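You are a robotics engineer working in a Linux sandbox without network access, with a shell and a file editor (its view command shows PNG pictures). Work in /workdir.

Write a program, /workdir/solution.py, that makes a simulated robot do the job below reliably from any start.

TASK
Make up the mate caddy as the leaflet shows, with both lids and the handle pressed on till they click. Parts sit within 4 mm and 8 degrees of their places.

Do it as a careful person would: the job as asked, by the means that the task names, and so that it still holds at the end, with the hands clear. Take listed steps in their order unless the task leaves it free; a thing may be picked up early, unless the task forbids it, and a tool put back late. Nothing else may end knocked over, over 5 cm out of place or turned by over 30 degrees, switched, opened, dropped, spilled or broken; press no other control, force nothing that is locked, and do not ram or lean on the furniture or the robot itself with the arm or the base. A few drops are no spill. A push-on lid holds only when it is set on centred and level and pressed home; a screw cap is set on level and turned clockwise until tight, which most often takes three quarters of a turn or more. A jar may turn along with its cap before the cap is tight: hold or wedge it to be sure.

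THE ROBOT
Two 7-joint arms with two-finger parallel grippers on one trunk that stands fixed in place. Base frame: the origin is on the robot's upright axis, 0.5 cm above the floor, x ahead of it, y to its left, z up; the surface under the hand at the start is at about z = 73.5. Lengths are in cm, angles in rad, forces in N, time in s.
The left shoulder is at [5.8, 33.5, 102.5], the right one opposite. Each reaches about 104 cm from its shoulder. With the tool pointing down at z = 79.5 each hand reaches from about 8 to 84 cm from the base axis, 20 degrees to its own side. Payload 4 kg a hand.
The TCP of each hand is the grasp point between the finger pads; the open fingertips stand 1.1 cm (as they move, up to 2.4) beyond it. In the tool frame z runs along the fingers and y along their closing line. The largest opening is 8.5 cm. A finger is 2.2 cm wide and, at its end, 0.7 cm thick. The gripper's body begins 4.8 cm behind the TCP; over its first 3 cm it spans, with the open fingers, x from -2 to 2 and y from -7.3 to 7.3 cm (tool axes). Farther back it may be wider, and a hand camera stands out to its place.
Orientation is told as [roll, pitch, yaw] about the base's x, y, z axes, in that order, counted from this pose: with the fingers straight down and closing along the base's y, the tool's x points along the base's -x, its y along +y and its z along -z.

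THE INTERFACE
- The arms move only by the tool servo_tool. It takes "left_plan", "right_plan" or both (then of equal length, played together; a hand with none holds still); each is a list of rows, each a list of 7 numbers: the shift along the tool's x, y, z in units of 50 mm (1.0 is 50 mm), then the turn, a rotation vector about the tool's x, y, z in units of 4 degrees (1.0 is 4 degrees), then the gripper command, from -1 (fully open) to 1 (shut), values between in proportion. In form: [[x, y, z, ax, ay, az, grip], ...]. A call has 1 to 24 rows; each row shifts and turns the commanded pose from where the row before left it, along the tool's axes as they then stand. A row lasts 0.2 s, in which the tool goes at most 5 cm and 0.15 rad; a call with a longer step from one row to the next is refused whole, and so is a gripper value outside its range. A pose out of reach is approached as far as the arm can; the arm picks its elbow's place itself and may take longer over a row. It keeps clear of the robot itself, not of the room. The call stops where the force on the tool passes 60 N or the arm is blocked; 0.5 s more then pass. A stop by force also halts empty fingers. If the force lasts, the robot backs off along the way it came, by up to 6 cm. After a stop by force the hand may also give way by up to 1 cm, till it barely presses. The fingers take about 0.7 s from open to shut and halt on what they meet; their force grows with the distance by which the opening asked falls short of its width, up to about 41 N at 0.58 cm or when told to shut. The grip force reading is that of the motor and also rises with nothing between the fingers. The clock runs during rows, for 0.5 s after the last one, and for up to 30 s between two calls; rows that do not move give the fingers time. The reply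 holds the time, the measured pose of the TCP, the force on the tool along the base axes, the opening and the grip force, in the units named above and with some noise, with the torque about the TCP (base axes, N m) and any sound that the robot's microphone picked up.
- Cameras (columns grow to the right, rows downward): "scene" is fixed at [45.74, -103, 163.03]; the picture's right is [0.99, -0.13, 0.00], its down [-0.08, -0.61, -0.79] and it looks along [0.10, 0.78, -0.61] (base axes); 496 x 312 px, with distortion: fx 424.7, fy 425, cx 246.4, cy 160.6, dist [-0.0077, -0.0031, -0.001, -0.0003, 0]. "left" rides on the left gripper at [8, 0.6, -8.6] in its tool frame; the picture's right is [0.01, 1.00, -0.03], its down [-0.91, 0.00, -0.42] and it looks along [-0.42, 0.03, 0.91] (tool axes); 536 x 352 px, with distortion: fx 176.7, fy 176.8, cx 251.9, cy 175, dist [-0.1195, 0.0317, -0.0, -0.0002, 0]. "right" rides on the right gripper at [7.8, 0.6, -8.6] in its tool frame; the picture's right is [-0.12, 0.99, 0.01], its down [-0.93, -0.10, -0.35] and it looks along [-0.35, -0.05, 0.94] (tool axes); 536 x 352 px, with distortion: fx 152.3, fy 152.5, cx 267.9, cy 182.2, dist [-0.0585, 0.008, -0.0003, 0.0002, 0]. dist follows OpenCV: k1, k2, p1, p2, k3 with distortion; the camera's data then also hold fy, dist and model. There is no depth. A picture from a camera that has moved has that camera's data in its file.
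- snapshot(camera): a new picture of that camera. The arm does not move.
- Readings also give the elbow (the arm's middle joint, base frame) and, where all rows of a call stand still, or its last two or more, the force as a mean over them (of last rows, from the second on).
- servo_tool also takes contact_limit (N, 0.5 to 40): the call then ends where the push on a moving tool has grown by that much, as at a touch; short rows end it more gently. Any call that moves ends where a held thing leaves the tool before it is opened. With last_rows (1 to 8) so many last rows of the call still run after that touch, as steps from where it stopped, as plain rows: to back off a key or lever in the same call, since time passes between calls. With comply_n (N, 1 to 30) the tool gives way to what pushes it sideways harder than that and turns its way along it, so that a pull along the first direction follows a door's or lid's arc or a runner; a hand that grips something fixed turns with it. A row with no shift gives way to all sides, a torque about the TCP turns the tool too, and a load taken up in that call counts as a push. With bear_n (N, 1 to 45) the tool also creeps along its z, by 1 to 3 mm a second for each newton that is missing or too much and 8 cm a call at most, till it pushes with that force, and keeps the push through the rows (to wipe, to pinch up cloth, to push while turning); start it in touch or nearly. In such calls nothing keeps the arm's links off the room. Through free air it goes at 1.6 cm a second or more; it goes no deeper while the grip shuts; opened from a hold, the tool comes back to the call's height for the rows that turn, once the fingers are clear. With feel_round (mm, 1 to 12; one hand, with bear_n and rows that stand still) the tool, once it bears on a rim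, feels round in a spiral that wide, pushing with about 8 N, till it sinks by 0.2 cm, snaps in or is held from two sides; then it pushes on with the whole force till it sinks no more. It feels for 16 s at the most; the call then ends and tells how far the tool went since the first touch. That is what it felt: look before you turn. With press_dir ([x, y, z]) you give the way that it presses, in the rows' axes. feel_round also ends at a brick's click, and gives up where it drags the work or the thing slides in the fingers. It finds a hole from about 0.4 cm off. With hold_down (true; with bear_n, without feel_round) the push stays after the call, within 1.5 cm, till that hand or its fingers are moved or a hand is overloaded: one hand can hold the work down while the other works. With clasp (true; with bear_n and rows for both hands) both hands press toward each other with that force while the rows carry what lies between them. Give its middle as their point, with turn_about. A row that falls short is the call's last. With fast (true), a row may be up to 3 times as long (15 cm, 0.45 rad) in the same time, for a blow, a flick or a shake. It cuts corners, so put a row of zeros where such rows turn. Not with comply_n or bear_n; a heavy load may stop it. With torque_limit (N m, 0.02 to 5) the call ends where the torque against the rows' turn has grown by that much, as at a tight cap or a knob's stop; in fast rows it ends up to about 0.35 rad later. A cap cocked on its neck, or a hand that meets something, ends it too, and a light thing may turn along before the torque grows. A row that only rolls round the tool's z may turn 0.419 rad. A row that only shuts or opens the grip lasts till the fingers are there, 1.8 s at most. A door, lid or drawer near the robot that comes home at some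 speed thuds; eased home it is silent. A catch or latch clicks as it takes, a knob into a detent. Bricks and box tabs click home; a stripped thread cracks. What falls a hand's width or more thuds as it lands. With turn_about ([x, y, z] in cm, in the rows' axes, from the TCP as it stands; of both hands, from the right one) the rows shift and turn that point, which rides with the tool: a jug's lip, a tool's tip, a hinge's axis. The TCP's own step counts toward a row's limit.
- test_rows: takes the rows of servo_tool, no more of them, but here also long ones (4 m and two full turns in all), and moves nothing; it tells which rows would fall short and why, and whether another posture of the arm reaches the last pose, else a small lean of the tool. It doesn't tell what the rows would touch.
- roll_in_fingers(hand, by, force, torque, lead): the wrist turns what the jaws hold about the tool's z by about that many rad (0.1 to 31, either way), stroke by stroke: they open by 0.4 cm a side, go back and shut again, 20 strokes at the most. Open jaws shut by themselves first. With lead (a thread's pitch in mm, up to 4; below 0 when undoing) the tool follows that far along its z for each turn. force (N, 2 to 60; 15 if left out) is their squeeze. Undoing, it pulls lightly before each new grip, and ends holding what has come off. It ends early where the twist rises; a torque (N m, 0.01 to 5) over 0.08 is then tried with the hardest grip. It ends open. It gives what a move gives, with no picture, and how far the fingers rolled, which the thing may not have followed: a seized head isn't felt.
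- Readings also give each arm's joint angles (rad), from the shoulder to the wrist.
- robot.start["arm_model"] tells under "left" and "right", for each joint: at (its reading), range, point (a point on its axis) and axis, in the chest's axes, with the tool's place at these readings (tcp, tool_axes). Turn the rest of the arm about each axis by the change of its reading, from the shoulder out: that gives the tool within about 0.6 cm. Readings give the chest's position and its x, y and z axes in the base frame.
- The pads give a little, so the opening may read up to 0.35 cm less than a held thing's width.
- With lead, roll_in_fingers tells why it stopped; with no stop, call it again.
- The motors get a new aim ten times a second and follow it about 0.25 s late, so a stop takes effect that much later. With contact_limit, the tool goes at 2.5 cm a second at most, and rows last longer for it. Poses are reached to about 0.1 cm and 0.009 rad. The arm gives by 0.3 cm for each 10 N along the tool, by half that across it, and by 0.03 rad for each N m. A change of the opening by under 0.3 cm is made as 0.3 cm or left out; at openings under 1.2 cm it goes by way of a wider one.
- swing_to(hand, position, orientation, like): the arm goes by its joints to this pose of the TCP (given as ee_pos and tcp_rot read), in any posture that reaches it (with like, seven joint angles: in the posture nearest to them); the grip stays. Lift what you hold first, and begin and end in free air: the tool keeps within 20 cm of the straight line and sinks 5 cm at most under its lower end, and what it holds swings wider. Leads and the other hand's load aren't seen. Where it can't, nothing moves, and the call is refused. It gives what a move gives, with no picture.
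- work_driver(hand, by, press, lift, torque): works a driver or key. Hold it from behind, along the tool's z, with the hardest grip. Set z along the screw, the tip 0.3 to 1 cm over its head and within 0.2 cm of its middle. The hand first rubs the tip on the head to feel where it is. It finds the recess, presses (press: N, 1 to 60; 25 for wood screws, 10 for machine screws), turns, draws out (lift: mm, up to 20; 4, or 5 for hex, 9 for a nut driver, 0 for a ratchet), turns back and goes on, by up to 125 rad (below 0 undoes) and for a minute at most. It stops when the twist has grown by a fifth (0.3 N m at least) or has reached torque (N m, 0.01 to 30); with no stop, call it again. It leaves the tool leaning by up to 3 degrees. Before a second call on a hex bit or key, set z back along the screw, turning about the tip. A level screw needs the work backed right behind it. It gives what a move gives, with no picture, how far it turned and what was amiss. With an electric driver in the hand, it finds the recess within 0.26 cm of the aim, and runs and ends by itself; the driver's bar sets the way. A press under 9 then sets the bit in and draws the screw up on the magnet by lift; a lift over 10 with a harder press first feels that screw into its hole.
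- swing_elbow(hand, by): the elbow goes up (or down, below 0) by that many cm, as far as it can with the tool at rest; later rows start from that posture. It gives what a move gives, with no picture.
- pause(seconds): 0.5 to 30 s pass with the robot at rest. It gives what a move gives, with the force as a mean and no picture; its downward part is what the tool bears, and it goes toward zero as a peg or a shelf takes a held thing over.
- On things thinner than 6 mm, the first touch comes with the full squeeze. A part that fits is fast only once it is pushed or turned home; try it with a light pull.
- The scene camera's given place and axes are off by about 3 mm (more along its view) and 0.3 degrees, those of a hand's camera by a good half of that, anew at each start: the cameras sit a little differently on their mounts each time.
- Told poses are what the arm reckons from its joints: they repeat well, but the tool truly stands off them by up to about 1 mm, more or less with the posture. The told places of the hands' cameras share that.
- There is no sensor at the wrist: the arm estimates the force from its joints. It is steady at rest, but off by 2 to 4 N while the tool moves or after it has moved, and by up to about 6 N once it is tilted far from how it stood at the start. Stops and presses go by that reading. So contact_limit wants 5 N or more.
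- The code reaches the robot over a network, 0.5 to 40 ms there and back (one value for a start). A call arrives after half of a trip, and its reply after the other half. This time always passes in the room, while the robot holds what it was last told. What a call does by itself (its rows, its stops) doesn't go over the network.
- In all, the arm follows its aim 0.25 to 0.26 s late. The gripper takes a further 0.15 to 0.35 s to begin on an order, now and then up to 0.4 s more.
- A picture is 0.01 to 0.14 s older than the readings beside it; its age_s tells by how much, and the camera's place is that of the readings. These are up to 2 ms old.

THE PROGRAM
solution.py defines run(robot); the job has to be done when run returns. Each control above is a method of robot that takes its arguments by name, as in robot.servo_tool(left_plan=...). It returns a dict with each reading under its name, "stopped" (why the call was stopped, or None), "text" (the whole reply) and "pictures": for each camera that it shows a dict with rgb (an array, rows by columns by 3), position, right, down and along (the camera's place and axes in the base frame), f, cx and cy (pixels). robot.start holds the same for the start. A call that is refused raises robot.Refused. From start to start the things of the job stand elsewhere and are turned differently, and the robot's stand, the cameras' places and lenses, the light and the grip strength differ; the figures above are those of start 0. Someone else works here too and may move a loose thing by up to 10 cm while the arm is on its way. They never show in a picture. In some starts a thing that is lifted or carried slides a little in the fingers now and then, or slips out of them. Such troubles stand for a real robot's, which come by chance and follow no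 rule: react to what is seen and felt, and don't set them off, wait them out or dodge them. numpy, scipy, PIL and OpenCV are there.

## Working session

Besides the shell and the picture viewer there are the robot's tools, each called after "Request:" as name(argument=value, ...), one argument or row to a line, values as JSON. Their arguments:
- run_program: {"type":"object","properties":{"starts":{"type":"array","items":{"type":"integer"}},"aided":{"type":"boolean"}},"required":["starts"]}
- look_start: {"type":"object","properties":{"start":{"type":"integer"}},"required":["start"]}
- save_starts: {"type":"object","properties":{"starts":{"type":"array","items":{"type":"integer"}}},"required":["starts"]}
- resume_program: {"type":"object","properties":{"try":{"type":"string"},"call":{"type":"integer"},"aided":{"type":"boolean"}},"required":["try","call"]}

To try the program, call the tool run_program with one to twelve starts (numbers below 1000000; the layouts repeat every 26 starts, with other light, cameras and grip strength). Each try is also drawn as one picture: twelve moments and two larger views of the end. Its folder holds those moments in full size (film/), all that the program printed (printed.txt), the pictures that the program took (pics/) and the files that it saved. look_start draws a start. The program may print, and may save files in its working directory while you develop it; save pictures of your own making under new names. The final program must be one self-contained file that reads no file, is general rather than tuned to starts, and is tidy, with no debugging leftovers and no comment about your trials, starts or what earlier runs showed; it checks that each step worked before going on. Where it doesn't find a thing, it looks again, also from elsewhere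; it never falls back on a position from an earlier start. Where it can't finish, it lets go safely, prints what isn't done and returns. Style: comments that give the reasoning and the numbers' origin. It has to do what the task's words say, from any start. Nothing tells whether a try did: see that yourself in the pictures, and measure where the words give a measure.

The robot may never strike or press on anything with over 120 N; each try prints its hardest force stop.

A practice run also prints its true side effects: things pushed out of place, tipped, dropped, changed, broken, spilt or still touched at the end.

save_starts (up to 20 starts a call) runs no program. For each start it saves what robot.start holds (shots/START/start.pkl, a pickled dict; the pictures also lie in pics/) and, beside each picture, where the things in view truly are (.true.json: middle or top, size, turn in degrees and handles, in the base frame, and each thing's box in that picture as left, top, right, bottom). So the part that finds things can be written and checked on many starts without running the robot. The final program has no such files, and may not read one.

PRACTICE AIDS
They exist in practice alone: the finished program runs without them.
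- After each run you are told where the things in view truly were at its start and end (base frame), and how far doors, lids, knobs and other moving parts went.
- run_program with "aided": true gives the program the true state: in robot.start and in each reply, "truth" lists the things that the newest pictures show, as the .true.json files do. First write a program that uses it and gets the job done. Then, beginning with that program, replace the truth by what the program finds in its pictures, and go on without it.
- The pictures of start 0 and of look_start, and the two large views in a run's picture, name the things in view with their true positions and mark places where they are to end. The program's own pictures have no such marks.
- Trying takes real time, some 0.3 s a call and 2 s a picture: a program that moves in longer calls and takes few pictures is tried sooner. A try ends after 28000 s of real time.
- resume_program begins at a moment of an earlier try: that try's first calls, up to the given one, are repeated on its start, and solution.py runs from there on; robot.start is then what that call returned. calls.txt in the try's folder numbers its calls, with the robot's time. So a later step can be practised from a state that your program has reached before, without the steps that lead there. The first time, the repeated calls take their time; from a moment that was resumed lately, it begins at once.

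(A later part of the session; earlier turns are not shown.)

```bash
cd /workdir/dev; cat src/c_see.py; cat devtail.py; cat build_dev.sh; cat drop.py cfg.py
```

```text
# ----------------------------------------------------------------------------
# Seeing. Colours tell roughly where a thing is; its exact pose is the one at
# which the edges of its model fall on edges in the pictures.
# ----------------------------------------------------------------------------

def ramp(x, low, high):
    return np.clip((x - low) / (high - low), 0, 1)


def sample(image, px, how=cv2.INTER_CUBIC):
    px = px.astype(np.float32)
    return cv2.remap(image, px[..., 0], px[..., 1], how, borderMode=cv2.BORDER_REPLICATE)


class Camera:
    def __init__(self, shift, angle):
        self.trim = np.zeros(6)  # by how much it stands off its told pose, in its own axes,
        self.doubt = np.repeat([shift, angle], 3)  # and how large that is likely to be


class View:
    """One picture, its camera's place, and what the arms cover in it."""

    def __init__(self, camera, picture, arm_balls, table):
        self.camera, self.table = camera, table
        self.posture = Camera(0.04, 0.0012)  # the error of the arm's reckoning, its own for each picture
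        self.told = pose(picture["position"], np.c_[picture["right"], picture["down"], picture["along"]])
        self.take_trim()
        self.focal = np.array([picture["f"], picture.get("fy", picture["f"])])
        self.centre = np.array([picture["cx"], picture["cy"]])
        self.lens = np.array(picture.get("dist", np.zeros(5)), float)
        self.rgb = cv2.GaussianBlur(np.asarray(picture["rgb"], np.float32), (0, 0), 0.5)
        self.size = np.array(self.rgb.shape[1::-1])
        light = cv2.GaussianBlur(self.rgb.mean(2), (0, 0), 4)[..., None] + 40
        self.slopes = [cv2.Scharr(self.rgb, -1, dx, 1 - dx, scale=1 / 32) / light for dx in (1, 0)]

        # The lens formula holds only as far out as it keeps rising.
        k1, k2, _, _, k3 = self.lens
        true = np.linspace(0, 4, 400)
        seen = np.maximum.accumulate(true * (1 + k1 * true ** 2 + k2 * true ** 4 + k3 * true ** 6))
        spots = np.stack(np.meshgrid(*(np.arange(0, n, 2) + 0.5 for n in self.size)), -1)
        spots = (spots - self.centre) / self.focal
        spots = unit(spots) * np.interp(length(spots), seen[:seen.argmax()], true[:seen.argmax()])[..., None]
        self.widest = length(spots).max()
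        self.claimed = np.zeros(self.rgb.shape[:2], np.uint8)  # the pixels whose edges are accounted for
        self.arm_range = self.range_of(arm_balls, unit(np.dstack([spots, np.ones(spots.shape[:2])])))

    def take_trim(self):
        self.pose = self.told @ nudged(np.eye(4), self.camera.trim + self.posture.trim)
        self.back, self.eye = inverse(self.pose), self.pose[:3, 3]

    def range_of(self, balls, rays):
        """Along each ray, how far it is to the nearest ball."""
        nearest = np.full(rays.shape[:2], 1e3, np.float32)
        for centre, radius in zip(apply(self.back, balls[:, :3]), balls[:, 3]):
            if length(centre) > radius + 1.5:  # else it is the camera's own housing
                along, outside = rays @ centre, centre @ centre - radius ** 2
                hit = along > np.sqrt(outside)
                nearest[hit] = np.minimum(nearest[hit], along[hit] - np.sqrt(along[hit] ** 2 - outside))
        return cv2.erode(nearest, np.ones((3, 3), np.uint8))

    def project(self, points):
        """Pixels for points of the room, and which are in view past the arms."""
        local = apply(self.back, points)
        k1, k2, p1, p2, k3 = self.lens
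        depth = np.maximum(local[..., 2], 0.5)
        x, y = local[..., 0] / depth, local[..., 1] / depth
        r = np.minimum(x * x + y * y, 50)
        gain = 1 + r * (k1 + r * (k2 + r * k3)) + 2 * (p1 * y + p2 * x)
        u = (x * gain + p2 * r) * self.focal[0] + self.centre[0]
        v = (y * gain + p1 * r) * self.focal[1] + self.centre[1]
        inside = ((depth > 0.5) & (r < self.widest ** 2)
                  & (u > 2) & (v > 2) & (u < self.size[0] - 3) & (v < self.size[1] - 3))
        arm = self.arm_range[(v * inside / 2).astype(int), (u * inside / 2).astype(int)]
        return np.stack([u, v], -1), inside & (depth * np.sqrt(1 + r) + 0.5 < arm)

    @cached_property
    def tints(self):
        """How much each pixel is of each tint. Colours are taken against the
        table's, which cancels the light and the camera's cast; the bounds lie
        between the clusters that the materials then form (log ratios)."""
        px, seen = self.project(np.mgrid[34:88:2.0, -56:48:2.0, self.table:self.table + 0.5].reshape(3, -1).T)
        ground = np.median(sample(self.rgb, px[None, seen])[0] if seen.any() else self.rgb.reshape(-1, 3), 0)
        r, g, b = np.moveaxis(np.log((self.rgb + 6) / (ground + 6)), 2, 0)
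        light, red = (r + g + b) / 3, ramp(r - g, 0.04, 0.12)
        green = ramp(g - r, 0.07, 0.17) * ramp(self.rgb[..., 1], 240, 220)
        dark = red * ramp(-light - 0.8 * (r - b), 0, 0.3)
        pale = ramp(r - b, 0.08, 0.2) * ramp(r - g, 0, 0.05) * ramp(light, -0.9, -0.55)
        spots = cv2.morphologyEx(g - b, cv2.MORPH_TOPHAT, np.ones((15, 15)))  # wood is yellow too, but wider
        amber = ramp(g - b, 0.25, 0.6) * ramp(r - g, 0, 0.08) * ramp(spots, 0.08, 0.3)
        around = cv2.medianBlur(self.rgb.astype(np.uint8), 61) + 6.0
        odd = ramp(length(np.log((self.rgb + 6) / around)), 0.08, 0.35)
        white = np.maximum(ramp(b - r - 0.2 * light, 0.03, 0.09) * (1 - red), 0.7 * odd * (1 - dark) * (1 - pale))
        white *= 1 - green
        plain = ramp(np.hypot(r - g, g - b), 0.16, 0.08) * ramp(light, -0.6, -0.4)
        return np.array([green, dark, pale, np.maximum(dark, 0.6 * pale), amber, white, odd, plain], np.float32)

    def sees(self, points, blockers):
        """Which points are in view past the arms and these things."""
        seen = self.project(points)[1]
        for thing in blockers:
            seen[seen] = ~thing.shape.hides(thing.own(points[seen]), thing.own(self.eye))
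        return seen

    def visible(self, thing, blockers):
        """The numbers of the thing's edge samples that should show."""
        outline, crease = thing.shape.facing(thing.own(self.eye))
        rows = np.flatnonzero(outline | crease)
        points = apply(thing.pose, thing.shape.points[rows] * thing.scale)
        sight = unit(points - self.eye)
        end_on = np.abs((thing.shape.tangents[rows] @ thing.pose[:3, :3].T * sight).sum(1)) > 0.97
        return rows[self.sees(points, blockers) & ~end_on]

    def less(self, things):
        """The same view, with the edges of these things accounted for."""
        view = copy.copy(self)
        view.claimed = np.zeros_like(self.claimed)
        for thing in things:
            rows = self.visible(thing, things)
            dashes = thing.shape.points[rows, None] + thing.shape.tangents[rows, None] * [[-0.3], [0.3]]
            px = self.project(apply(thing.pose, dashes * thing.scale))[0]
            cv2.polylines(view.claimed, list(np.rint(px).astype(np.int32)), False, 1, 2)
        return view


class Matches:
    """A thing's edge samples in one view, and the picture's edges that run the
    same way on a short line across each. `slack` is how far off, in cm, the
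    thing is thought to be."""

    TICKS = np.arange(-15, 16)

    def __init__(self, view, thing, rows, slack):
        self.view, self.thing = view, thing
        self.points = apply(thing.pose, thing.shape.points[rows] * thing.scale)
        tangents = thing.shape.tangents[rows] @ thing.pose[:3, :3].T
        self.across = unit(np.cross(self.points - view.eye, tangents))
        px, ahead, aside = view.project(self.points + 0.01 * np.stack([0 * tangents, tangents, self.across]))[0]
        self.claimed = sample(view.claimed, px[None], cv2.INTER_NEAREST)[0] > 0
        normal = unit(ahead - px)[:, ::-1] * (1, -1)
        zoom = ((aside - px) * normal).sum(1, keepdims=True) / 0.01  # pixels to a cm
        normal, zoom = normal * np.sign(zoom), np.maximum(np.abs(zoom), 0.1)
        blur = np.clip(slack * zoom, 0.7, 9)
        pace = np.maximum(blur / 6, 0.5)
        dx, dy = (sample(s, px[:, None] + (pace * self.TICKS)[..., None] * normal[:, None]) for s in view.slopes)
        nx, ny = normal.T.astype(np.float32)[..., None, None]
        step, skew = ((a * a) @ np.full(3, 1 / 3, np.float32) for a in (dx * nx + dy * ny, dy * nx - dx * ny))
        contrast = np.sqrt(np.maximum(step - 4 * skew, 0))[:, 1:-1]  # none left at 27 degrees askew
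        before, here, after = (np.sqrt(step[:, k:k + contrast.shape[1]]) for k in range(3))
        peak = (here > before) & (here >= after)
        fine = peak * 0.5 * (after - before) / np.maximum(2 * here - before - after, 1e-6)
        self.offsets = (self.TICKS[1:-1] + fine) * pace / zoom
        # The table's mottling stays under 1 % a pixel; white against it gives 4 %.
        self.strength = peak * ramp(contrast, 0.006, 0.02) * contrast / (contrast + 0.02)
        self.blur = blur / zoom
        # Neighbouring samples err alike, so each counts for much less than its own sharpness.
        self.noise = np.hypot(1.2 / zoom[:, 0], 0.12)

    def pulls(self, moved):
        """Once the samples have moved across by that much: how well each edge suits each."""
        return self.strength * np.exp(-0.5 * ((self.offsets - moved[:, None]) / self.blur) ** 2)

    def misses(self, moved):
        """How far each sample then is from its edge, and the weight of that."""
        pulls = self.pulls(moved)
        total = pulls.sum(1) + 1e-9
        return (pulls * (self.offsets - moved[:, None])).sum(1) / total, total / (total + 0.25) / self.noise ** 2

    def found(self):
        """For each sample, how much better a new edge lies on it than beside it."""
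        on, *beside = (self.pulls(k * self.blur[:, 0]).max(1) for k in (0, -6, -3, 3, 6))
        return (on - np.mean(beside, 0)) * np.where(self.claimed, 0.3, 1)

    def by_thing(self):
        """How far the samples move across as the thing shifts, turns and grows."""
        arms = self.points - self.thing.pose[:3, 3]
        return np.c_[self.across, np.cross(arms, self.across), (arms * self.across).sum(1) / self.thing.scale]

    def by_camera(self):
        axes = self.view.pose[:3, :3]
        return -np.c_[self.across @ axes, np.cross(self.points - self.view.eye, self.across) @ axes]


def match(thing, views, slack, blockers=()):
    shown = [(view, view.visible(thing, blockers)) for view in views]
    return [Matches(view, thing, rows, slack) for view, rows in shown if len(rows) > 2]


class Belief:
    """What is known of a pose beforehand. The doubts hold along and about the
    axes of `frame`; by default those of the room, through the thing's origin."""

    def __init__(self, at, shift, angle, frame=None, scale=1e-5):
        self.pose, frame = at, pose(at[:3, 3]) if frame is None else frame
        self.weigh = np.eye(7)
        self.weigh[:6, :6] = np.kron(np.eye(2), frame[:3, :3].T)
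        self.weigh[:3, 3:6] = np.cross(frame[:3, 3] - at[:3, 3], frame[:3, :3].T)
        self.weigh /= np.r_[np.broadcast_to(shift, 3), np.broadcast_to(angle, 3), scale][:, None]

    def draws(self, count):
        """Poses scattered as widely as the doubts, in opposite pairs."""
        steps = np.linalg.solve(self.weigh, np.random.default_rng(1).normal(size=(7, count // 2))).T
        return [nudged(self.pose, sign * step[:6]) for step in steps for sign in (1, -1)]


@dataclass(order=True)
class Sighting:
    support: float  # the share of the expected edges that were found, less chance
    pose: np.ndarray = field(compare=False)
    scale: float
    count: int  # how many edge samples were expected

    def beats(self, other):
        """Whether it is the better one by more than chance."""
        return self.support > other.support + max(0.03, (self.count + 25) ** -0.5)

    def or_better(self, rival):
        return rival if rival.beats(self) else self


FINE = 0.06  # cm; about how true the models are


def fit(thing, views, belief, start=None, slack=0.4, blockers=()):
    """Draw the thing's model onto the edges, with ever less slack."""
    trial = copy.copy(thing)
    trial.pose = belief.pose if start is None else start
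    blockers = [trial if other is thing else other for other in blockers]
    slacks = np.geomspace(slack, FINE, 2 + int(np.log(slack / FINE) / 0.45))
    for k, slack in enumerate(slacks):
        if k in (0, len(slacks) - 2):
            shown = [(view, rows) for view in views if len(rows := view.visible(trial, blockers)) > 2]
        if not shown:
            return Sighting(0.0, trial.pose, trial.scale, 0)
        matches = [Matches(view, trial, rows, slack) for view, rows in shown]
        slopes = [m.by_thing() for m in matches]
        off = np.r_[offset(trial.pose, belief.pose), trial.scale - thing.scale]
        step = np.zeros(7)
        for _ in range(4):
            curvature = belief.weigh.T @ belief.weigh
            pull = -curvature @ (off + step)
            for m, slope in zip(matches, slopes):
                miss, weight = m.misses(slope @ step)
                curvature += slope.T * weight @ slope
                pull += slope.T @ (weight * miss)
            step += np.linalg.solve(curvature, pull)
        trial.pose, trial.scale = nudged(trial.pose, step[:6]), trial.scale + step[6]
    found = np.concatenate([Matches(view, trial, rows, FINE).found() for view, rows in shown])
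    return Sighting(found.sum() / (len(found) + 25), trial.pose, trial.scale, len(found))


def take_aim(things, view):
    """The error of a far camera comes to several pixels, enough to take one edge
    for the next. So try all the ways that it may point, and keep the best."""
    view.camera.trim[:] = 0
    view.take_trim()
    turns = np.mgrid[-4:4.1:0.25, -4:4.1:0.25].reshape(2, -1).T * view.camera.doubt[3:5]
    scores = -0.1 * length(turns / view.camera.doubt[3:5]) ** 2
    for m in (m for thing in things for m in match(thing, [view], 1.3, things)):
        m.blur /= 4
        slope = m.by_camera()[:, 3:5]
        scores += [m.pulls(slope @ step).max(1).sum() / np.sqrt(len(slope)) for step in turns]
    view.camera.trim[3:5] = turns[scores.argmax()]


def calibrate(things, views):
    """Fit the things' poses, their common scale and the cameras' true places
    all together. A camera's error turns with the hand and the things don't, so
    pictures from different sides tell them apart."""
    cameras = list(dict.fromkeys(c for view in views for c in (view.camera, view.posture)))
    columns = {owner: 1 + 6 * k + np.arange(6) for k, owner in enumerate([*things, *cameras])}
    for view in views:
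        view.take_trim()
    for slack in (0.4, 0.25, 0.16, 0.1, 0.07, FINE, FINE):
        matches = [m for thing in things for m in match(thing, views, slack, things)]
        stiffness, off = np.ones(1 + 6 * len(columns)), np.zeros(1 + 6 * len(columns))
        for camera in cameras:
            stiffness[columns[camera]], off[columns[camera]] = camera.doubt ** -2, camera.trim
        for thing in things:
            if lean(thing.pose) < 0.01:  # it stands flat on the table
                stiffness[columns[thing][3:5]] = 1e8
            stiffness[columns[thing][5]] = 100
        step = np.zeros_like(off)
        for _ in range(4):
            curvature, pull = np.diag(stiffness), -stiffness * (off + step)
            for m in matches:
                used = np.r_[columns[m.thing], 0, columns[m.view.camera], columns[m.view.posture]]
                slope = np.c_[m.by_thing(), np.tile(m.by_camera(), 2)]
                miss, weight = m.misses(slope @ step[used])
                curvature[np.ix_(used, used)] += slope.T * weight @ slope
                pull[used] += slope.T @ (weight * miss)
            step += np.linalg.solve(curvature, pull)
        for thing in things:
            thing.pose, thing.scale = nudged(thing.pose, step[columns[thing]]), thing.scale + step[0]
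        for camera in cameras:
            camera.trim += step[columns[camera]]
        for view in views:
            view.take_trim()



# ======================= development only =======================
import pickle, time, traceback, sys
def true_scale(T): return (T['mate caddy box']['size'][0]+T['caddy handle']['size'][0]+T['well plate']['size'][0])/(27.6+26.7+23.06)
SH={'mate caddy box':BOX,'well plate':PLATE,'yerba tin':TIN,'sugar tin':TIN,'yerba tin lid':LID,'sugar tin lid':LID,'mate gourd':GOURD,'bombilla':BOMBILLA,'caddy handle':HANDLE,'parts board':BOARD,'leaflet':LEAFLET}
def true_pose(t,sc,table=None,T=None):
    R=turn(UP*t['yaw']*DEG)
    if t['name']=='leaflet': return pose([*t['centre'][:2],t['foot_top_z'][0]],R)@pose((0,-t['size'][1]/2,0))
    return pose(np.array(t['centre'])-R@SH[t['name']].middle*sc,R)
class Spy:
    def __init__(s,r):
        s.r=r; s.start=r.start; s.Refused=r.Refused; s.T={}; s.n=0; s.last=r.start; s.log=[]; s.job=s.part=s.phase=None; s.t0=time.time(); s.fresh=set()
        s.note(r.start,'start',{}); s.log.append(dict(n=0,name='start',reply=r.start,T=dict(s.T)))
    def note(s,rep,name,kw):
        if name!='snapshot': s.fresh=set()
        for t in rep.get('truth') or []:
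            o=s.T.get(t['name']); s.T[t['name']]=t; s.fresh.add(t['name'])
            held=[a for a in (s.job.arms if s.job else []) if a.load and a.load.name==t['name']]
            if o and not held and (length(np.subtract(o['centre'],t['centre']))>.25 or abs(o['tilt']-t['tilt'])>2):
                print(f'      MOVED {t["name"]}',o['centre'],o['yaw'],o['tilt'],'->',t['centre'],t['yaw'],t['tilt'])
    def __getattr__(s,name):
        def f(**kw):
            try: rep=getattr(s.r,name)(**kw)
            except s.r.Refused as e:
                print('REFUSED',name,e); raise
            s.n+=1
            if name not in('snapshot','test_rows'):
                s.last=rep; sd=kw.get('hand') or ('left' if 'left_plan' in kw else 'right')
                extra=[l for l in rep['text'].split('\n') if not l.startswith(('left_','right_','chest','clock','left joints allow','right joints allow'))]
                print(f'   #{s.n} {rep["clock"]} {name[:7]} {sd[0]} n={len(kw.get(sd+"_plan",[]))}',*[f'{k[:4]}={v}' for k,v in kw.items() if k in('contact_limit','bear_n','feel_round')],rep[sd+'_ee_pos'],'F',rep[sd+'_ft_force'],'w',rep[sd+'_grip_width'],'q',np.round(rep[sd+'_joint angles'],1).tolist(),' | '.join(extra)[:260].replace('the force on the tool changed by as much as was asked; the commanded pose now lies on the row\'s line, as far along as the tool got','TOUCH'))
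            s.note(rep,name,kw)
            if name=='snapshot':
                sc=s.job.scene
                s.log.append(dict(n=s.n,name=kw['camera'],reply=rep,readings={k:v for k,v in s.last.items() if k not in('pictures','truth','text')},T=dict(s.T),fresh=set(s.fresh),part=s.part,phase=s.phase,
                  loads={a.side:(a.load.name,a.hold) for a in s.job.arms if a.load},poses={n:(t.pose,t.scale,t.seated) for n,t in sc.things.items()},trims={k:c.trim.copy() for k,c in sc.cameras.items()},table=sc.table,edges=sc.edges,rest=sc.rest.pose,holders=[(h.round,h.pose,h.scale) for h in sc.holders]))
            return {k:v for k,v in rep.items() if k!='truth'}
        return f
def wrap(obj,name,after=None,before=None):
    f=getattr(obj,name)
    def g(*a,**k):
        if before: before(*a,**k)
        t=time.process_time(); r=f(*a,**k)
        if after: after(r,time.process_time()-t,*a,**k)
        return r
    setattr(obj,name,g)
def meddle(job,spy): pass
def run(robot):
    np.set_printoptions(precision=2,suppress=True,linewidth=200)
    spy=Spy(robot); job=spy.job=Job(spy); S=job.scene; sups=[]; old={}
    def ph(p,get):
        def g(*a,**k): spy.phase=p; spy.part=get(*a).name; print('==',p,spy.part)
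        return g
    wrap(job,'take',before=ph('take',lambda p,pl:p)); wrap(job,'insert',before=ph('insert',lambda a,s:a.load)); wrap(job,'set_down',before=ph('set_down',lambda a,s:a.load)); wrap(job,'find',before=ph('find',lambda p:p))
    def verr(t):
        if t.name not in spy.fresh: return f'at {t.middle()} lean {lean(t.pose)/DEG:.1f}'
        T=spy.T[t.name]; e=t.middle()-T['centre']; y=(np.arctan2(t.pose[1,0],t.pose[0,0])/DEG-T['yaw']+90)%180-90
        return f'err {e} lean {lean(t.pose)/DEG:.1f}/{T["tilt"]}'+('' if t.round else f' dyaw {y:.1f}')+(' BIGERR' if length(e)>.35 else '')
    wrap(S,'fit',lambda r,t,*a,**k:sups.append(r))
    def pre(t): sups.clear(); old[0]=t.pose
    def post(tag,t,r,cpu,show=True):
        d=t.apart(t.pose,old[0])
        if show or d>0 or len(sups)>1: print(f'      {tag} [{len(spy.log)-1}] {t.name}: {"" if r else "UNSEEN "}{sups[0].support:.2f}({sups[0].count})'+(f'/{max(sups[1:]).support:.2f}' if len(sups)>1 else '')+f' d {d:.2f}',verr(t),f'cpu {cpu:.1f}')
    wrap(S,'track',lambda r,c,t,v,cl=True:post('track' if cl else 'side',t,r,c,cl),lambda t,*a:pre(t))
    wrap(S,'inspect',lambda r,c,t,*a:post('insp',t,r,c),lambda t,*a:pre(t))
    wrap(S,'recover',lambda r,c,t,*a:post('RECOVER',t,r,c),lambda t,*a:pre(t))
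    wrap(S,'inspect_load',lambda r,c,a,v:post('load',a.load,r,c),lambda a,v:pre(a.load))
    wrap(S,'clings',lambda r,c,t,*a:print('      CLINGS' if r else '      free',f'{sups[0].support:.2f}/{sups[1].support:.2f}'),lambda t,*a:pre(t))
    def result(r,c,t,v):
        T=spy.T; name=t.name; b=S.box.pose; out=f'RESULT {name} {r} seen {(t.middle()-t.middle(job.planner.place(t)))@b[:3,:3]} {lean(t.pose)/DEG:.1f}'
        if name in T:
            b=true_pose(T['mate caddy box'],spy.sc); u=T[name]
            out+=f' true {apply(inverse(b),u["centre"])-(SH[name].middle+STEPS[name].seat)*spy.sc} {u["tilt"]}'
        print(out)
    wrap(job,'in_place',result)
    def surveyed(*a):
        if spy.T: spy.sc=true_scale(spy.T)
        print('SURVEY table',round(S.table,2),'scale',round(S.box.scale,3))
        for t in S.known(S.rest,*S.holders): print('   stock',t.name,verr(t).replace('BIGERR','') if t.shape in(LEAFLET,BOARD) else verr(t))
    wrap(job,'survey',surveyed)
    wrap(job.planner,'plan',lambda p,t,part,*a:print('PLAN',part.name,p.arm.side,[k if isinstance(k,str) else round(float(k),2) for k in p.grasp.kind],'lean',round(180-lean(part.pose@p.grasp.tool)/DEG),round(180-lean(p.goal@p.grasp.tool)/DEG),'cost',round(p.cost,2),'final',p.final,'' if p.final else f'to {p.goal[:3,3]} {lean(p.goal)/DEG:.0f}','cpu',round(t,1)))
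    meddle(job,spy)
    try: job.work()
    except Exception: traceback.print_exc(file=sys.stdout)
    pickle.dump(spy.log,open('log.pkl','wb'))
    print('END real',round(time.time()-spy.t0),'cpu',round(time.process_time()))
    print(' '*2500)
cd /workdir/dev; cat src/*.py devtail.py "$@" > ../solution.py; python -c "import ast;ast.parse(open('../solution.py').read())"

def meddle(job,spy):
    rng=np.random.default_rng(int(sum(spy.start['left_ee_pos'])*1000+spy.start['pictures']['left']['f']*10)+SEED)
    todo={str(n):rng.uniform(*WHERE) for n in rng.choice(NAMES,COUNT,replace=False)}
    print('MEDDLE',{k:round(v,2) for k,v in todo.items()})
    for arm in job.arms:
        def follow(poses,arm=arm,f=arm.follow,**o):
            if arm.load and arm.load.name in todo and spy.phase=='insert' and len(poses)>3 and not o:
                k=int(todo.pop(arm.load.name)*len(poses)); f(poses[:max(1,k-2)])
                print('MEDDLE drop',arm.load.name,'height',round(arm.load.bottom(arm.load.pose)-job.scene.table,1),'box',job.scene.box.own(arm.load.middle()))
                arm.asked=arm.opening+(1.0 if arm.load.shape is not PLATE else 1.5); f((poses[max(1,k-2):]+poses[-1:]*3)[:3]); f([arm.aim]*2); arm.set_opening(0)
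                return False
            return f(poses,**o)
        arm.follow=follow
SEED=0; WHERE=(.35,1.0); NAMES=list(STEPS); COUNT=3; TRIES=5
```

```bash
cd /workdir/runs; cat 024_start51/printed.txt | grep -n -i -E "block|stop|push|press" | cut -c1-420 | head -20; echo; cat 02[0-4]_start*/printed.txt | grep -E "^   #" | sed -E 's/.*q \[[^]]*\] ?//' | sed -E 's/-?[0-9]+(\.[0-9]+)?/N/g' | cut -c1-170 | sort | uniq -c | sort -rn | head -30
```

```text
72:   #75 182.4 servo_t r n=9 cont=7 [85.39, 0.43, 77.49] F [0.2, 0.1, -0.3] w 3.17 q [0.3, 1.3, -0.2, 0.6, 0.1, 0.7, -0.1] stopped in row 9 (right hand): TOUCH
95:   #95 202.9 servo_t r n=9 cont=8 [66.1, -19.41, 79.29] F [-0.7, -0.4, 1.6] w 1.68 q [0.7, 0.9, 0.5, 1.6, 0.1, 0.4, -1.1] stopped in row 9 (right hand): TOUCH
141:   #133 243.3 servo_t r n=13 cont=8 [68.32, -16.91, 81.19] F [2.3, -1.0, 0.8] w 4.96 q [0.0, 1.1, -0.4, 0.9, 0.2, 1.2, 1.6] stopped in row 13 (right hand): TOUCH
231:   #207 318.2 servo_t r n=6 cont=8 [68.32, -16.93, 85.11] F [0.4, -1.0, 0.2] w 1.68 q [0.2, 1.0, -0.2, 0.9, 0.2, 1.2, 1.0] stopped in row 6 (right hand): TOUCH
310:   #274 391.8 servo_t r n=3 [47.09, -23.09, 83.52] F [1.1, -1.2, 0.7] w 0.0 q [0.5, 0.6, 0.3, 1.9, -0.3, 0.7, -1.5] stopped in row 3 (right hand): the held thing left the tool; the commanded pose is now the measured one
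410:   #383 677.1 servo_t l n=12 [27.32, 48.41, 93.48] F [-0.2, 1.4, -1.0] w 8.51 q [-1.9, 0.8, -1.9, 2.3, 0.8, 1.1, 0.2] the left upper arm leant on something, up to 73 N | hardest press of base, trunk or arm so far: 73 N | stops so far: 1 | stopped in row 7 (left hand): the arm was blocked (upper arm on something outside); the commanded pose is now the measured one
411:   #384 678.2 servo_t l n=3 [27.33, 48.41, 93.48] F [-0.2, 1.4, -0.9] w 8.51 q [-1.9, 0.8, -1.9, 2.3, 0.8, 1.1, 0.2] hardest press of base, trunk or arm so far: 73 N | stops so far: 1
412:   #385 680.9 swing_e l n=0 [27.32, 48.42, 93.48] F [1.0, 0.6, 0.3] w 8.51 q [-2.1, 0.2, -1.5, 2.3, 0.1, 0.8, 1.2] left hand out of reach, approached as far as the arm can: row 1 | hardest press of base, trunk or arm so far: 73 N | stops so far: 1
413:   #386 682.9 servo_t l n=7 [22.97, 65.1, 101.5] F [0.8, -0.2, -0.1] w 8.51 q [-1.9, 0.3, -1.0, 1.8, 0.3, 1.2, 0.8] hardest press of base, trunk or arm so far: 73 N | stops so far: 1
414:   #387 686.2 swing_t l n=0 [23.01, 65.03, 101.45] F [0.5, -0.5, -0.8] w 8.51 q [-1.1, 0.2, -0.0, 1.8, 0.0, 1.2, 1.1] hardest press of base, trunk or arm so far: 73 N | stops so far: 1
415:   #388 691.5 servo_t l n=24 [32.36, 6.93, 96.81] F [0.2, 1.3, -0.7] w 8.51 q [-0.9, -0.4, -1.6, 2.2, -0.2, 0.6, 1.5] hardest press of base, trunk or arm so far: 73 N | stops so far: 1
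416:   #389 695.7 servo_t l n=12 [37.1, -22.2, 93.54] F [-0.3, 0.3, -0.3] w 8.51 q [-1.6, -0.8, -2.7, 1.4, 0.5, 0.8, 1.5] hardest press of base, trunk or arm so far: 73 N | stops so far: 1
417:   #390 701.0 servo_t l n=24 [27.69, 36.06, 93.49] F [-0.2, 0.4, -1.0] w 8.51 q [-1.8, 0.6, -2.1, 2.5, 0.7, 0.9, 0.2] hardest press of base, trunk or arm so far: 73 N | stops so far: 1
418:   #391 703.8 servo_t l n=12 [26.0, 49.01, 93.52] F [2.2, -0.6, -1.1] w 8.51 q [-2.0, 0.7, -1.8, 2.3, 0.7, 1.1, 0.4] the left upper arm leant on something, up to 72 N | hardest press of base, trunk or arm so far: 73 N | stops so far: 2 | stopped in row 7 (left hand): the arm was blocked (upper arm on something outside); the commanded pose is now the measured one
419:   #392 704.9 servo_t l n=3 [26.02, 49.0, 93.52] F [2.2, -0.6, -1.0] w 8.51 q [-2.0, 0.7, -1.8, 2.3, 0.7, 1.1, 0.4] hardest press of base, trunk or arm so far: 73 N | stops so far: 2
420:   #393 707.8 swing_e l n=0 [26.03, 49.02, 93.53] F [1.2, 0.2, -0.6] w 8.51 q [-2.3, 0.1, -1.5, 2.3, -0.1, 0.8, 1.4] left hand out of reach, approached as far as the arm can: row 1 | hardest press of base, trunk or arm so far: 73 N | stops so far: 2
421:   #394 709.8 servo_t l n=7 [23.02, 65.01, 101.55] F [0.4, -0.1, -0.8] w 8.51 q [-1.8, 0.3, -1.0, 1.8, 0.3, 1.2, 0.8] hardest press of base, trunk or arm so far: 73 N | stops so far: 2
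422:   #395 713.0 swing_t l n=0 [23.06, 65.01, 101.51] F [1.0, 0.0, -0.4] w 8.51 q [-1.1, 0.2, -0.0, 1.8, 0.0, 1.2, 1.1] hardest press of base, trunk or arm so far: 73 N | stops so far: 2
423:   #396 718.3 servo_t l n=24 [32.3, 6.87, 96.72] F [-0.2, 1.4, -0.5] w 8.51 q [-0.9, -0.4, -1.6, 2.2, -0.2, 0.6, 1.4] hardest press of base, trunk or arm so far: 73 N | stops so far: 2
424:   #397 723.0 servo_t l n=12 [37.11, -22.12, 93.47] F [0.6, 1.8, 0.2] w 8.51 q [-1.6, -0.8, -2.7, 1.4, 0.5, 0.8, 1.5] hardest press of base, trunk or arm so far: 73 N | stops so far: 2

  17441 
    900 stops so far: N
    469 hardest press of base, trunk or arm so far: N N | stops so far: N
    174 stopped in row N (right hand): TOUCH
    122 right hand out of reach, approached as far as the arm can: row N
    116 stopped in row N (left hand): TOUCH
    104 heard: snap
    100 left hand out of reach, approached as far as the arm can: row N
     38 right hand out of reach, approached as far as the arm can: row N | hardest press of base, trunk or arm so far: N N | stops so far: N
     36 stops so far: N | stopped in row N (right hand): TOUCH
     35 stops so far: N | stopped in row N (left hand): TOUCH
     26 the left upper arm leant on something, up to N N | hardest press of base, trunk or arm so far: N N | stops so far: N | stopped in row N (left hand): the arm was blocked (
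     26 left hand out of reach, approached as far as the arm can: row N | hardest press of base, trunk or arm so far: N N | stops so far: N
     11 stopped in row N (right hand): the held thing left the tool; the commanded pose is now the measured one
      7 stops so far: N | stopped in row N (right hand): the arm was blocked; the commanded pose is now the measured one
      7 stopped in row N (left hand): the held thing left the tool; the commanded pose is now the measured one
      7 left hand out of reach, approached as far as the arm can: row N (row N: joint N at its end (N is at the shoulder); short by N cm and N rad)
      5 left hand out of reach, approached as far as the arm can: row N | stops so far: N
      5 hardest press of base, trunk or arm so far: N N | stops so far: N | stopped in row N (right hand): TOUCH
      4 the left upper arm leant on something, up to N N | hardest press of base, trunk or arm so far: N N | stops so far: N
      4 stops so far: N | stopped in row N (left hand): the arm was blocked; the commanded pose is now the measured one
      4 right hand out of reach, approached as far as the arm can: row N (row N: joint N at its end (N is at the shoulder); short by N cm and N rad)
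      3 right hand out of reach, approached as far as the arm can: row N | stops so far: N
      3 right hand out of reach, approached as far as the arm can: row N (row N: the arm would meet the other arm; short by N cm and N rad)
      3 left hand out of reach, approached as far as the arm can: row N (row N: the arm would meet the other arm; short by N cm and N rad)
      2 heard: thud
      2 heard: snap | stops so far: N
      2 heard: snap | stopped in row N (right hand): TOUCH
      1 the left upper arm leant on something, up to N N | hardest press of base, trunk or arm so far: N N | stops so far: N | stopped in row N (left hand): the arm was blocked; 
      1 stops so far: N | stopped in row N (right hand): the held thing left the tool; the commanded pose is now the measured one
```

```bash
cd /workdir/dev; cat ed.py sum.py t22.py; grep -h "RESULT bombilla" ../runs/02[0-4]_start*/printed.txt | awk '{print}' | cut -c1-110 | head -90
```

```text
def sub(f,a,b,n=1):
    f='/workdir/dev/'+f; s=open(f).read(); assert a in s,(f,a[:80]); assert n==0 or s.count(a)==n,(f,s.count(a),a[:80]); open(f,'w').write(s.replace(a,b))
def between(f,a,b,new):
    f='/workdir/dev/'+f; s=open(f).read(); i=s.index(a); j=s.index(b,i) if b else len(s); open(f,'w').write(s[:i]+new+s[j:])
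import sys,glob,re
for d in sorted(glob.glob(f'/workdir/runs/{sys.argv[1]}_*')):
    L=open(d+'/printed.txt').read().split('\n'); out=[]; cur=None; tries={}
    worst=(0,'')
    for l in L:
        if l.startswith('== insert'): cur=l[10:]
        if 'cont=8' in l: tries[cur]=tries.get(cur,0)+1
        if 'MOVED' in l:
            a,b=[eval(x) for x in re.findall(r'\[[^\]]*\]',l)]
            if max(abs(x-y) for x,y in zip(a,b))>.8: out.append(l)
        elif re.search(r'BIGERR|CLINGS|UNSEEN|RESULT.*False|REFUSED|Traceback|Error|^Not done|^[a-z][a-z ]+: |^gave|^the |== set_down|RECOVER|MEDDLE',l) and not ('side [' in l and 'd 0.00' in l and 'BIGERR' not in l): out.append(l)
        elif re.search('thud|left the tool|blocked|passe',l): out.append(l[:28]+' … '+l[l.rindex(']')+1:])
    R={}
    for l in L:
        if l.startswith('RESULT') and 'true [' in l:
            v=[float(x) for x in l.split('true [')[1].split(']')[0].split()]; R[l[7:].split(' True')[0].split(' False')[0]]=round(sum(x*x for x in v)**.5,2)
    print('###',d.split('/')[-1],[l for l in L if l.startswith(('END','The caddy'))],{k:v for k,v in tries.items() if v>1},{k:v for k,v in R.items() if v>.26})
    n=int(sys.argv[2]) if len(sys.argv)>2 else 12
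    for l in out[:n]: print('  ',re.sub(' +',' ',l)[:150])
    if len(out)>n: print('   ...',len(out))
import glob,re,numpy as np,sys
for d in sorted(d for p in sys.argv[1:] for d in glob.glob(f'/workdir/runs/{p}*')):
    Q=[];P=[]
    for l in open(d+'/printed.txt'):
        m=re.match(r' +#(\d+) \S+ \S+ ([lr]) .*?(\[.*?\]).* q (\[.*?\])',l)
        if m and int(m[1])>6: Q.append(eval(m[4])); P.append(eval(m[3]))
    Q=np.array(Q); P=np.array(P); x=5.8+42*np.sin(Q[:,1])*np.cos(Q[:,0]); y=33.5-42*np.sin(Q[:,1])*np.sin(Q[:,0])
    if x.min()<0 or y.max()>52 or (abs(Q[:,2])>1.57).any(): print(d[14:],'elbow minx %.0f maxy %.0f twisted %d negq2 %d  tcp minx %.0f max|y| %.0f'%(x.min(),y.max(),(abs(Q[:,2])>1.57).sum(),(Q[:,1]<0).sum(),P[:,0].min(),abs(P[:,1]).max()))
RESULT bombilla True seen [ 0.14 -0.04  0.06] 0.3 true [0.02 0.07 0.01] 0
RESULT bombilla True seen [0.19 0.04 0.08] 0.7 true [ 0.05 -0.02  0.01] 0
RESULT bombilla True seen [ 0.01 -0.07  0.13] 0.5 true [0.   0.02 0.  ] 0
RESULT bombilla True seen [0.05 0.13 0.12] 1.5 true [-0.08 -0.04  0.  ] 0
RESULT bombilla True seen [0.   0.03 0.01] 0.4 true [ 0.01  0.12 -0.03] 0
RESULT bombilla True seen [ 0.06 -0.03  0.01] 0.5 true [ 0.01  0.02 -0.03] 0
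RESULT bombilla True seen [ 0.29 -0.11  0.09] 2.4 true [ 0.34 -0.06 -0.07] 3
RESULT bombilla False seen [ 0.44 -0.12  0.08] 1.5 true [ 0.25 -0.03 -0.07] 3
RESULT bombilla True seen [-0.05 -0.09 -0.01] 0.8 true [-0.08 -0.06 -0.  ] 0
RESULT bombilla True seen [-0.05 -0.11 -0.01] 0.2 true [-0.11  0.03 -0.  ] 0
RESULT bombilla True seen [-0.08 -0.11  0.12] 1.0 true [0.02 0.1  0.03] 0
RESULT bombilla True seen [-0.    0.03  0.12] 0.4 true [-0.04  0.03  0.03] 0
RESULT bombilla True seen [ 0.05 -0.03  0.1 ] 0.5 true [ 0.13 -0.03  0.03] 0
RESULT bombilla True seen [ 0.17 -0.07  0.1 ] 0.4 true [ 0.13 -0.03  0.03] 0
RESULT bombilla False seen [-0.07 -0.03  0.02] 0.2 true [-0.09 -0.04  0.05] 0
RESULT bombilla True seen [-0.04 -0.08  0.03] 1.2 true [-0.09 -0.04  0.05] 0
RESULT bombilla True seen [-0.1   0.05  0.04] 0.3 true [-0.11  0.07  0.05] 0
RESULT bombilla True seen [-0.1   0.03  0.16] 1.4 true [-0.3   0.14 -0.02] 3
RESULT bombilla True seen [-0.08  0.15  0.04] 4.3 true [-0.2   0.13 -0.02] 3
RESULT bombilla True seen [0.05 0.08 0.18] 0.6 true [-0.02 -0.05 -0.03] 0
RESULT bombilla True seen [0.05 0.04 0.16] 0.2 true [ 0.04  0.09 -0.03] 0
RESULT bombilla False seen [-0.31 -0.35 -0.43] 1.3 true [-0.29 -0.19 -0.08] 4
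RESULT bombilla False seen [-0.28 -0.38  0.11] 3.2 true [-0.29 -0.19 -0.08] 4
RESULT bombilla True seen [ 0.01 -0.04  0.22] 0.9 true [-0.05 -0.04 -0.08] 0
RESULT bombilla True seen [-0.    0.04  0.18] 0.6 true [-0.07  0.06 -0.08] 0
RESULT bombilla True seen [-0.05  0.05  0.07] 0.5 true [-0.    0.02 -0.03] 0
RESULT bombilla True seen [0.   0.04 0.06] 1.2 true [-0.    0.02 -0.03] 0
RESULT bombilla True seen [0.05 0.08 0.  ] 0.4 true [-0.02  0.03 -0.09] 0
RESULT bombilla True seen [ 0.34 -0.06 -0.02] 2.5 true [ 0.36 -0.03 -0.  ] 3
RESULT bombilla False seen [ 0.4  -0.04  0.01] 1.8 true [ 0.26 -0.03 -0.  ] 3
RESULT bombilla True seen [-0.23 -0.27  0.05] 2.2 true [-0.25 -0.25 -0.02] 3
RESULT bombilla False seen [-0.22 -0.34  0.03] 2.5 true [-0.25 -0.25 -0.02] 3
RESULT bombilla True seen [-0.02 -0.31  0.1 ] 2.8 true [-0.01 -0.    0.07] 0
RESULT bombilla True seen [ 0.02 -0.2   0.09] 1.4 true [-0.01 -0.    0.07] 0
RESULT bombilla True seen [-0.   -0.01  0.15] 0.2 true [-0.07 -0.02 -0.07] 0
RESULT bombilla True seen [-0.05 -0.02  0.11] 0.4 true [-0.04  0.07 -0.07] 0
RESULT bombilla True seen [-0.07 -0.    0.14] 0.6 true [-0.13  0.11 -0.07] 0
RESULT bombilla True seen [ 0.07 -0.03  0.21] 0.5 true [ 0.06  0.04 -0.07] 0
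RESULT bombilla True seen [-0.01  0.05  0.18] 0.2 true [-0.01  0.17 -0.07] 0
RESULT bombilla True seen [-0.04  0.03  0.2 ] 0.3 true [ 0.06  0.04 -0.07] 0
RESULT bombilla True seen [-0.04 -0.01  0.19] 0.3 true [-0.07 -0.02 -0.07] 0
RESULT bombilla True seen [0.02 0.04 0.14] 0.2 true [ 0.06  0.04 -0.07] 0
RESULT bombilla True seen [ 0.05 -0.05  0.19] 0.7 true [ 0.06  0.04 -0.07] 0
RESULT bombilla True seen [ 0.01 -0.03  0.19] 0.8 true [ 0.06  0.04 -0.07] 0
RESULT bombilla True seen [ 0.11 -0.07  0.18] 0.0 true [ 0.15  0.01 -0.07] 0
RESULT bombilla False seen [0.18 0.4  0.25] 2.1 true [ 0.15  0.32 -0.07] 3
RESULT bombilla True seen [ 0.05 -0.1   0.22] 0.3 true [ 0.06  0.04 -0.07] 0
RESULT bombilla True seen [-0.05 -0.01  0.16] 0.3 true [ 0.06  0.04 -0.07] 0
RESULT bombilla True seen [-0.08  0.05  0.18] 0.3 true [-0.07 -0.02 -0.07] 0
RESULT bombilla True seen [ 0.02 -0.06  0.21] 0.6 true [ 0.02 -0.05 -0.07] 0
RESULT bombilla True seen [ 0.04 -0.    0.04] 0.7 true [-0.08 -0.   -0.03] 0
RESULT bombilla True seen [ 0.13 -0.02  0.11] 0.8 true [ 0.06 -0.   -0.03] 0
RESULT bombilla True seen [ 0.07 -0.11  0.12] 0.2 true [ 0.06 -0.14 -0.03] 0
RESULT bombilla True seen [0.1  0.11 0.12] 0.8 true [ 0.06 -0.   -0.03] 0
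RESULT bombilla True seen [-0.16 -0.14  0.08] 0.7 true [ 0.06 -0.   -0.03] 0
RESULT bombilla True seen [0.01 0.06 0.16] 0.1 true [-0.08 -0.   -0.03] 0
RESULT bombilla True seen [0.1  0.04 0.21] 0.3 true [-0.01  0.07 -0.03] 0
RESULT bombilla True seen [ 0.08 -0.    0.23] 0.3 true [-0.01 -0.07 -0.03] 0
RESULT bombilla True seen [ 0.04 -0.07  0.17] 0.1 true [-0.01 -0.07 -0.03] 0
RESULT bombilla True seen [ 0.   -0.01  0.11] 0.4 true [-0.08 -0.   -0.03] 0
RESULT bombilla True seen [0.03 0.06 0.23] 0.1 true [-0.01  0.07 -0.03] 0
RESULT bombilla True seen [-0.03 -0.04  0.17] 0.1 true [-0.08 -0.   -0.03] 0
RESULT bombilla True seen [-0.09 -0.12  0.16] 1.7 true [-0.08 -0.   -0.03] 0
RESULT bombilla True seen [ 0.14 -0.06  0.21] 0.9 true [-0.01 -0.07 -0.03] 0
RESULT bombilla True seen [ 0.15 -0.05  0.2 ] 0.8 true [-0.01 -0.07 -0.03] 0
RESULT bombilla True seen [-0.01  0.    0.17] 0.5 true [-0.08 -0.   -0.03] 0
RESULT bombilla True seen [0.07 0.04 0.25] 1.1 true [-0.14 -0.02 -0.  ] 0
RESULT bombilla True seen [0.06 0.04 0.09] 0.8 true [-0.04 -0.13 -0.  ] 0
RESULT bombilla True seen [ 0.1  -0.    0.05] 0.4 true [ 0.06 -0.13 -0.  ] 0
RESULT bombilla True seen [0.12 0.06 0.09] 0.7 true [-0.04 -0.03 -0.  ] 0
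RESULT bombilla True seen [ 0.17 -0.01  0.12] 0.6 true [ 0.06 -0.13 -0.  ] 0
RESULT bombilla True seen [ 0.13 -0.08  0.1 ] 0.8 true [-0.04 -0.13 -0.  ] 0
RESULT bombilla True seen [0.11 0.06 0.07] 0.4 true [-0.04 -0.03 -0.  ] 0
RESULT bombilla True seen [0.27 0.15 0.1 ] 2.7 true [ 0.17  0.17 -0.  ] 3
RESULT bombilla True seen [0.26 0.06 0.09] 0.7 true [ 0.26  0.07 -0.  ] 3
RESULT bombilla True seen [ 0.16 -0.    0.07] 0.5 true [ 0.06 -0.13 -0.  ] 0
RESULT bombilla True seen [0.13 0.01 0.1 ] 0.2 true [ 0.06 -0.13 -0.  ] 0
RESULT bombilla True seen [ 0.12 -0.04  0.11] 0.9 true [-0.04 -0.23 -0.  ] 0
RESULT bombilla True seen [0.08 0.02 0.18] 0.5 true [ 0.06  0.13 -0.  ] 0
RESULT bombilla True seen [0.11 0.01 0.15] 0.7 true [-0.04  0.13 -0.  ] 0
RESULT bombilla True seen [0.14 0.03 0.16] 0.7 true [-0.04  0.03 -0.  ] 0
RESULT bombilla True seen [-0.05  0.05 -0.02] 0.3 true [-0.    0.02 -0.05] 0
RESULT bombilla True seen [-0.07 -0.09  0.12] 0.3 true [-0.04 -0.02 -0.05] 0
RESULT bombilla True seen [-0.04  0.06  0.14] 0.8 true [-0.09  0.07 -0.05] 0
RESULT bombilla True seen [-0.03 -0.19  0.14] 0.5 true [ 0.   -0.11 -0.05] 0
RESULT bombilla True seen [ 0.02 -0.1   0.19] 0.4 true [ 0.04  0.03 -0.05] 0
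RESULT bombilla True seen [-0.03 -0.04  0.3 ] 1.1 true [-0.04 -0.02 -0.05] 0
RESULT bombilla True seen [0.03 0.01 0.35] 1.2 true [ 0.04  0.03 -0.05] 0
RESULT bombilla True seen [ 0.2  -0.17 -0.03] 1.5 true [ 0.19 -0.24 -0.05] 3
RESULT bombilla True seen [ 0.04 -0.05 -0.  ] 0.9 true [ 0.13  0.08 -0.05] 0
```

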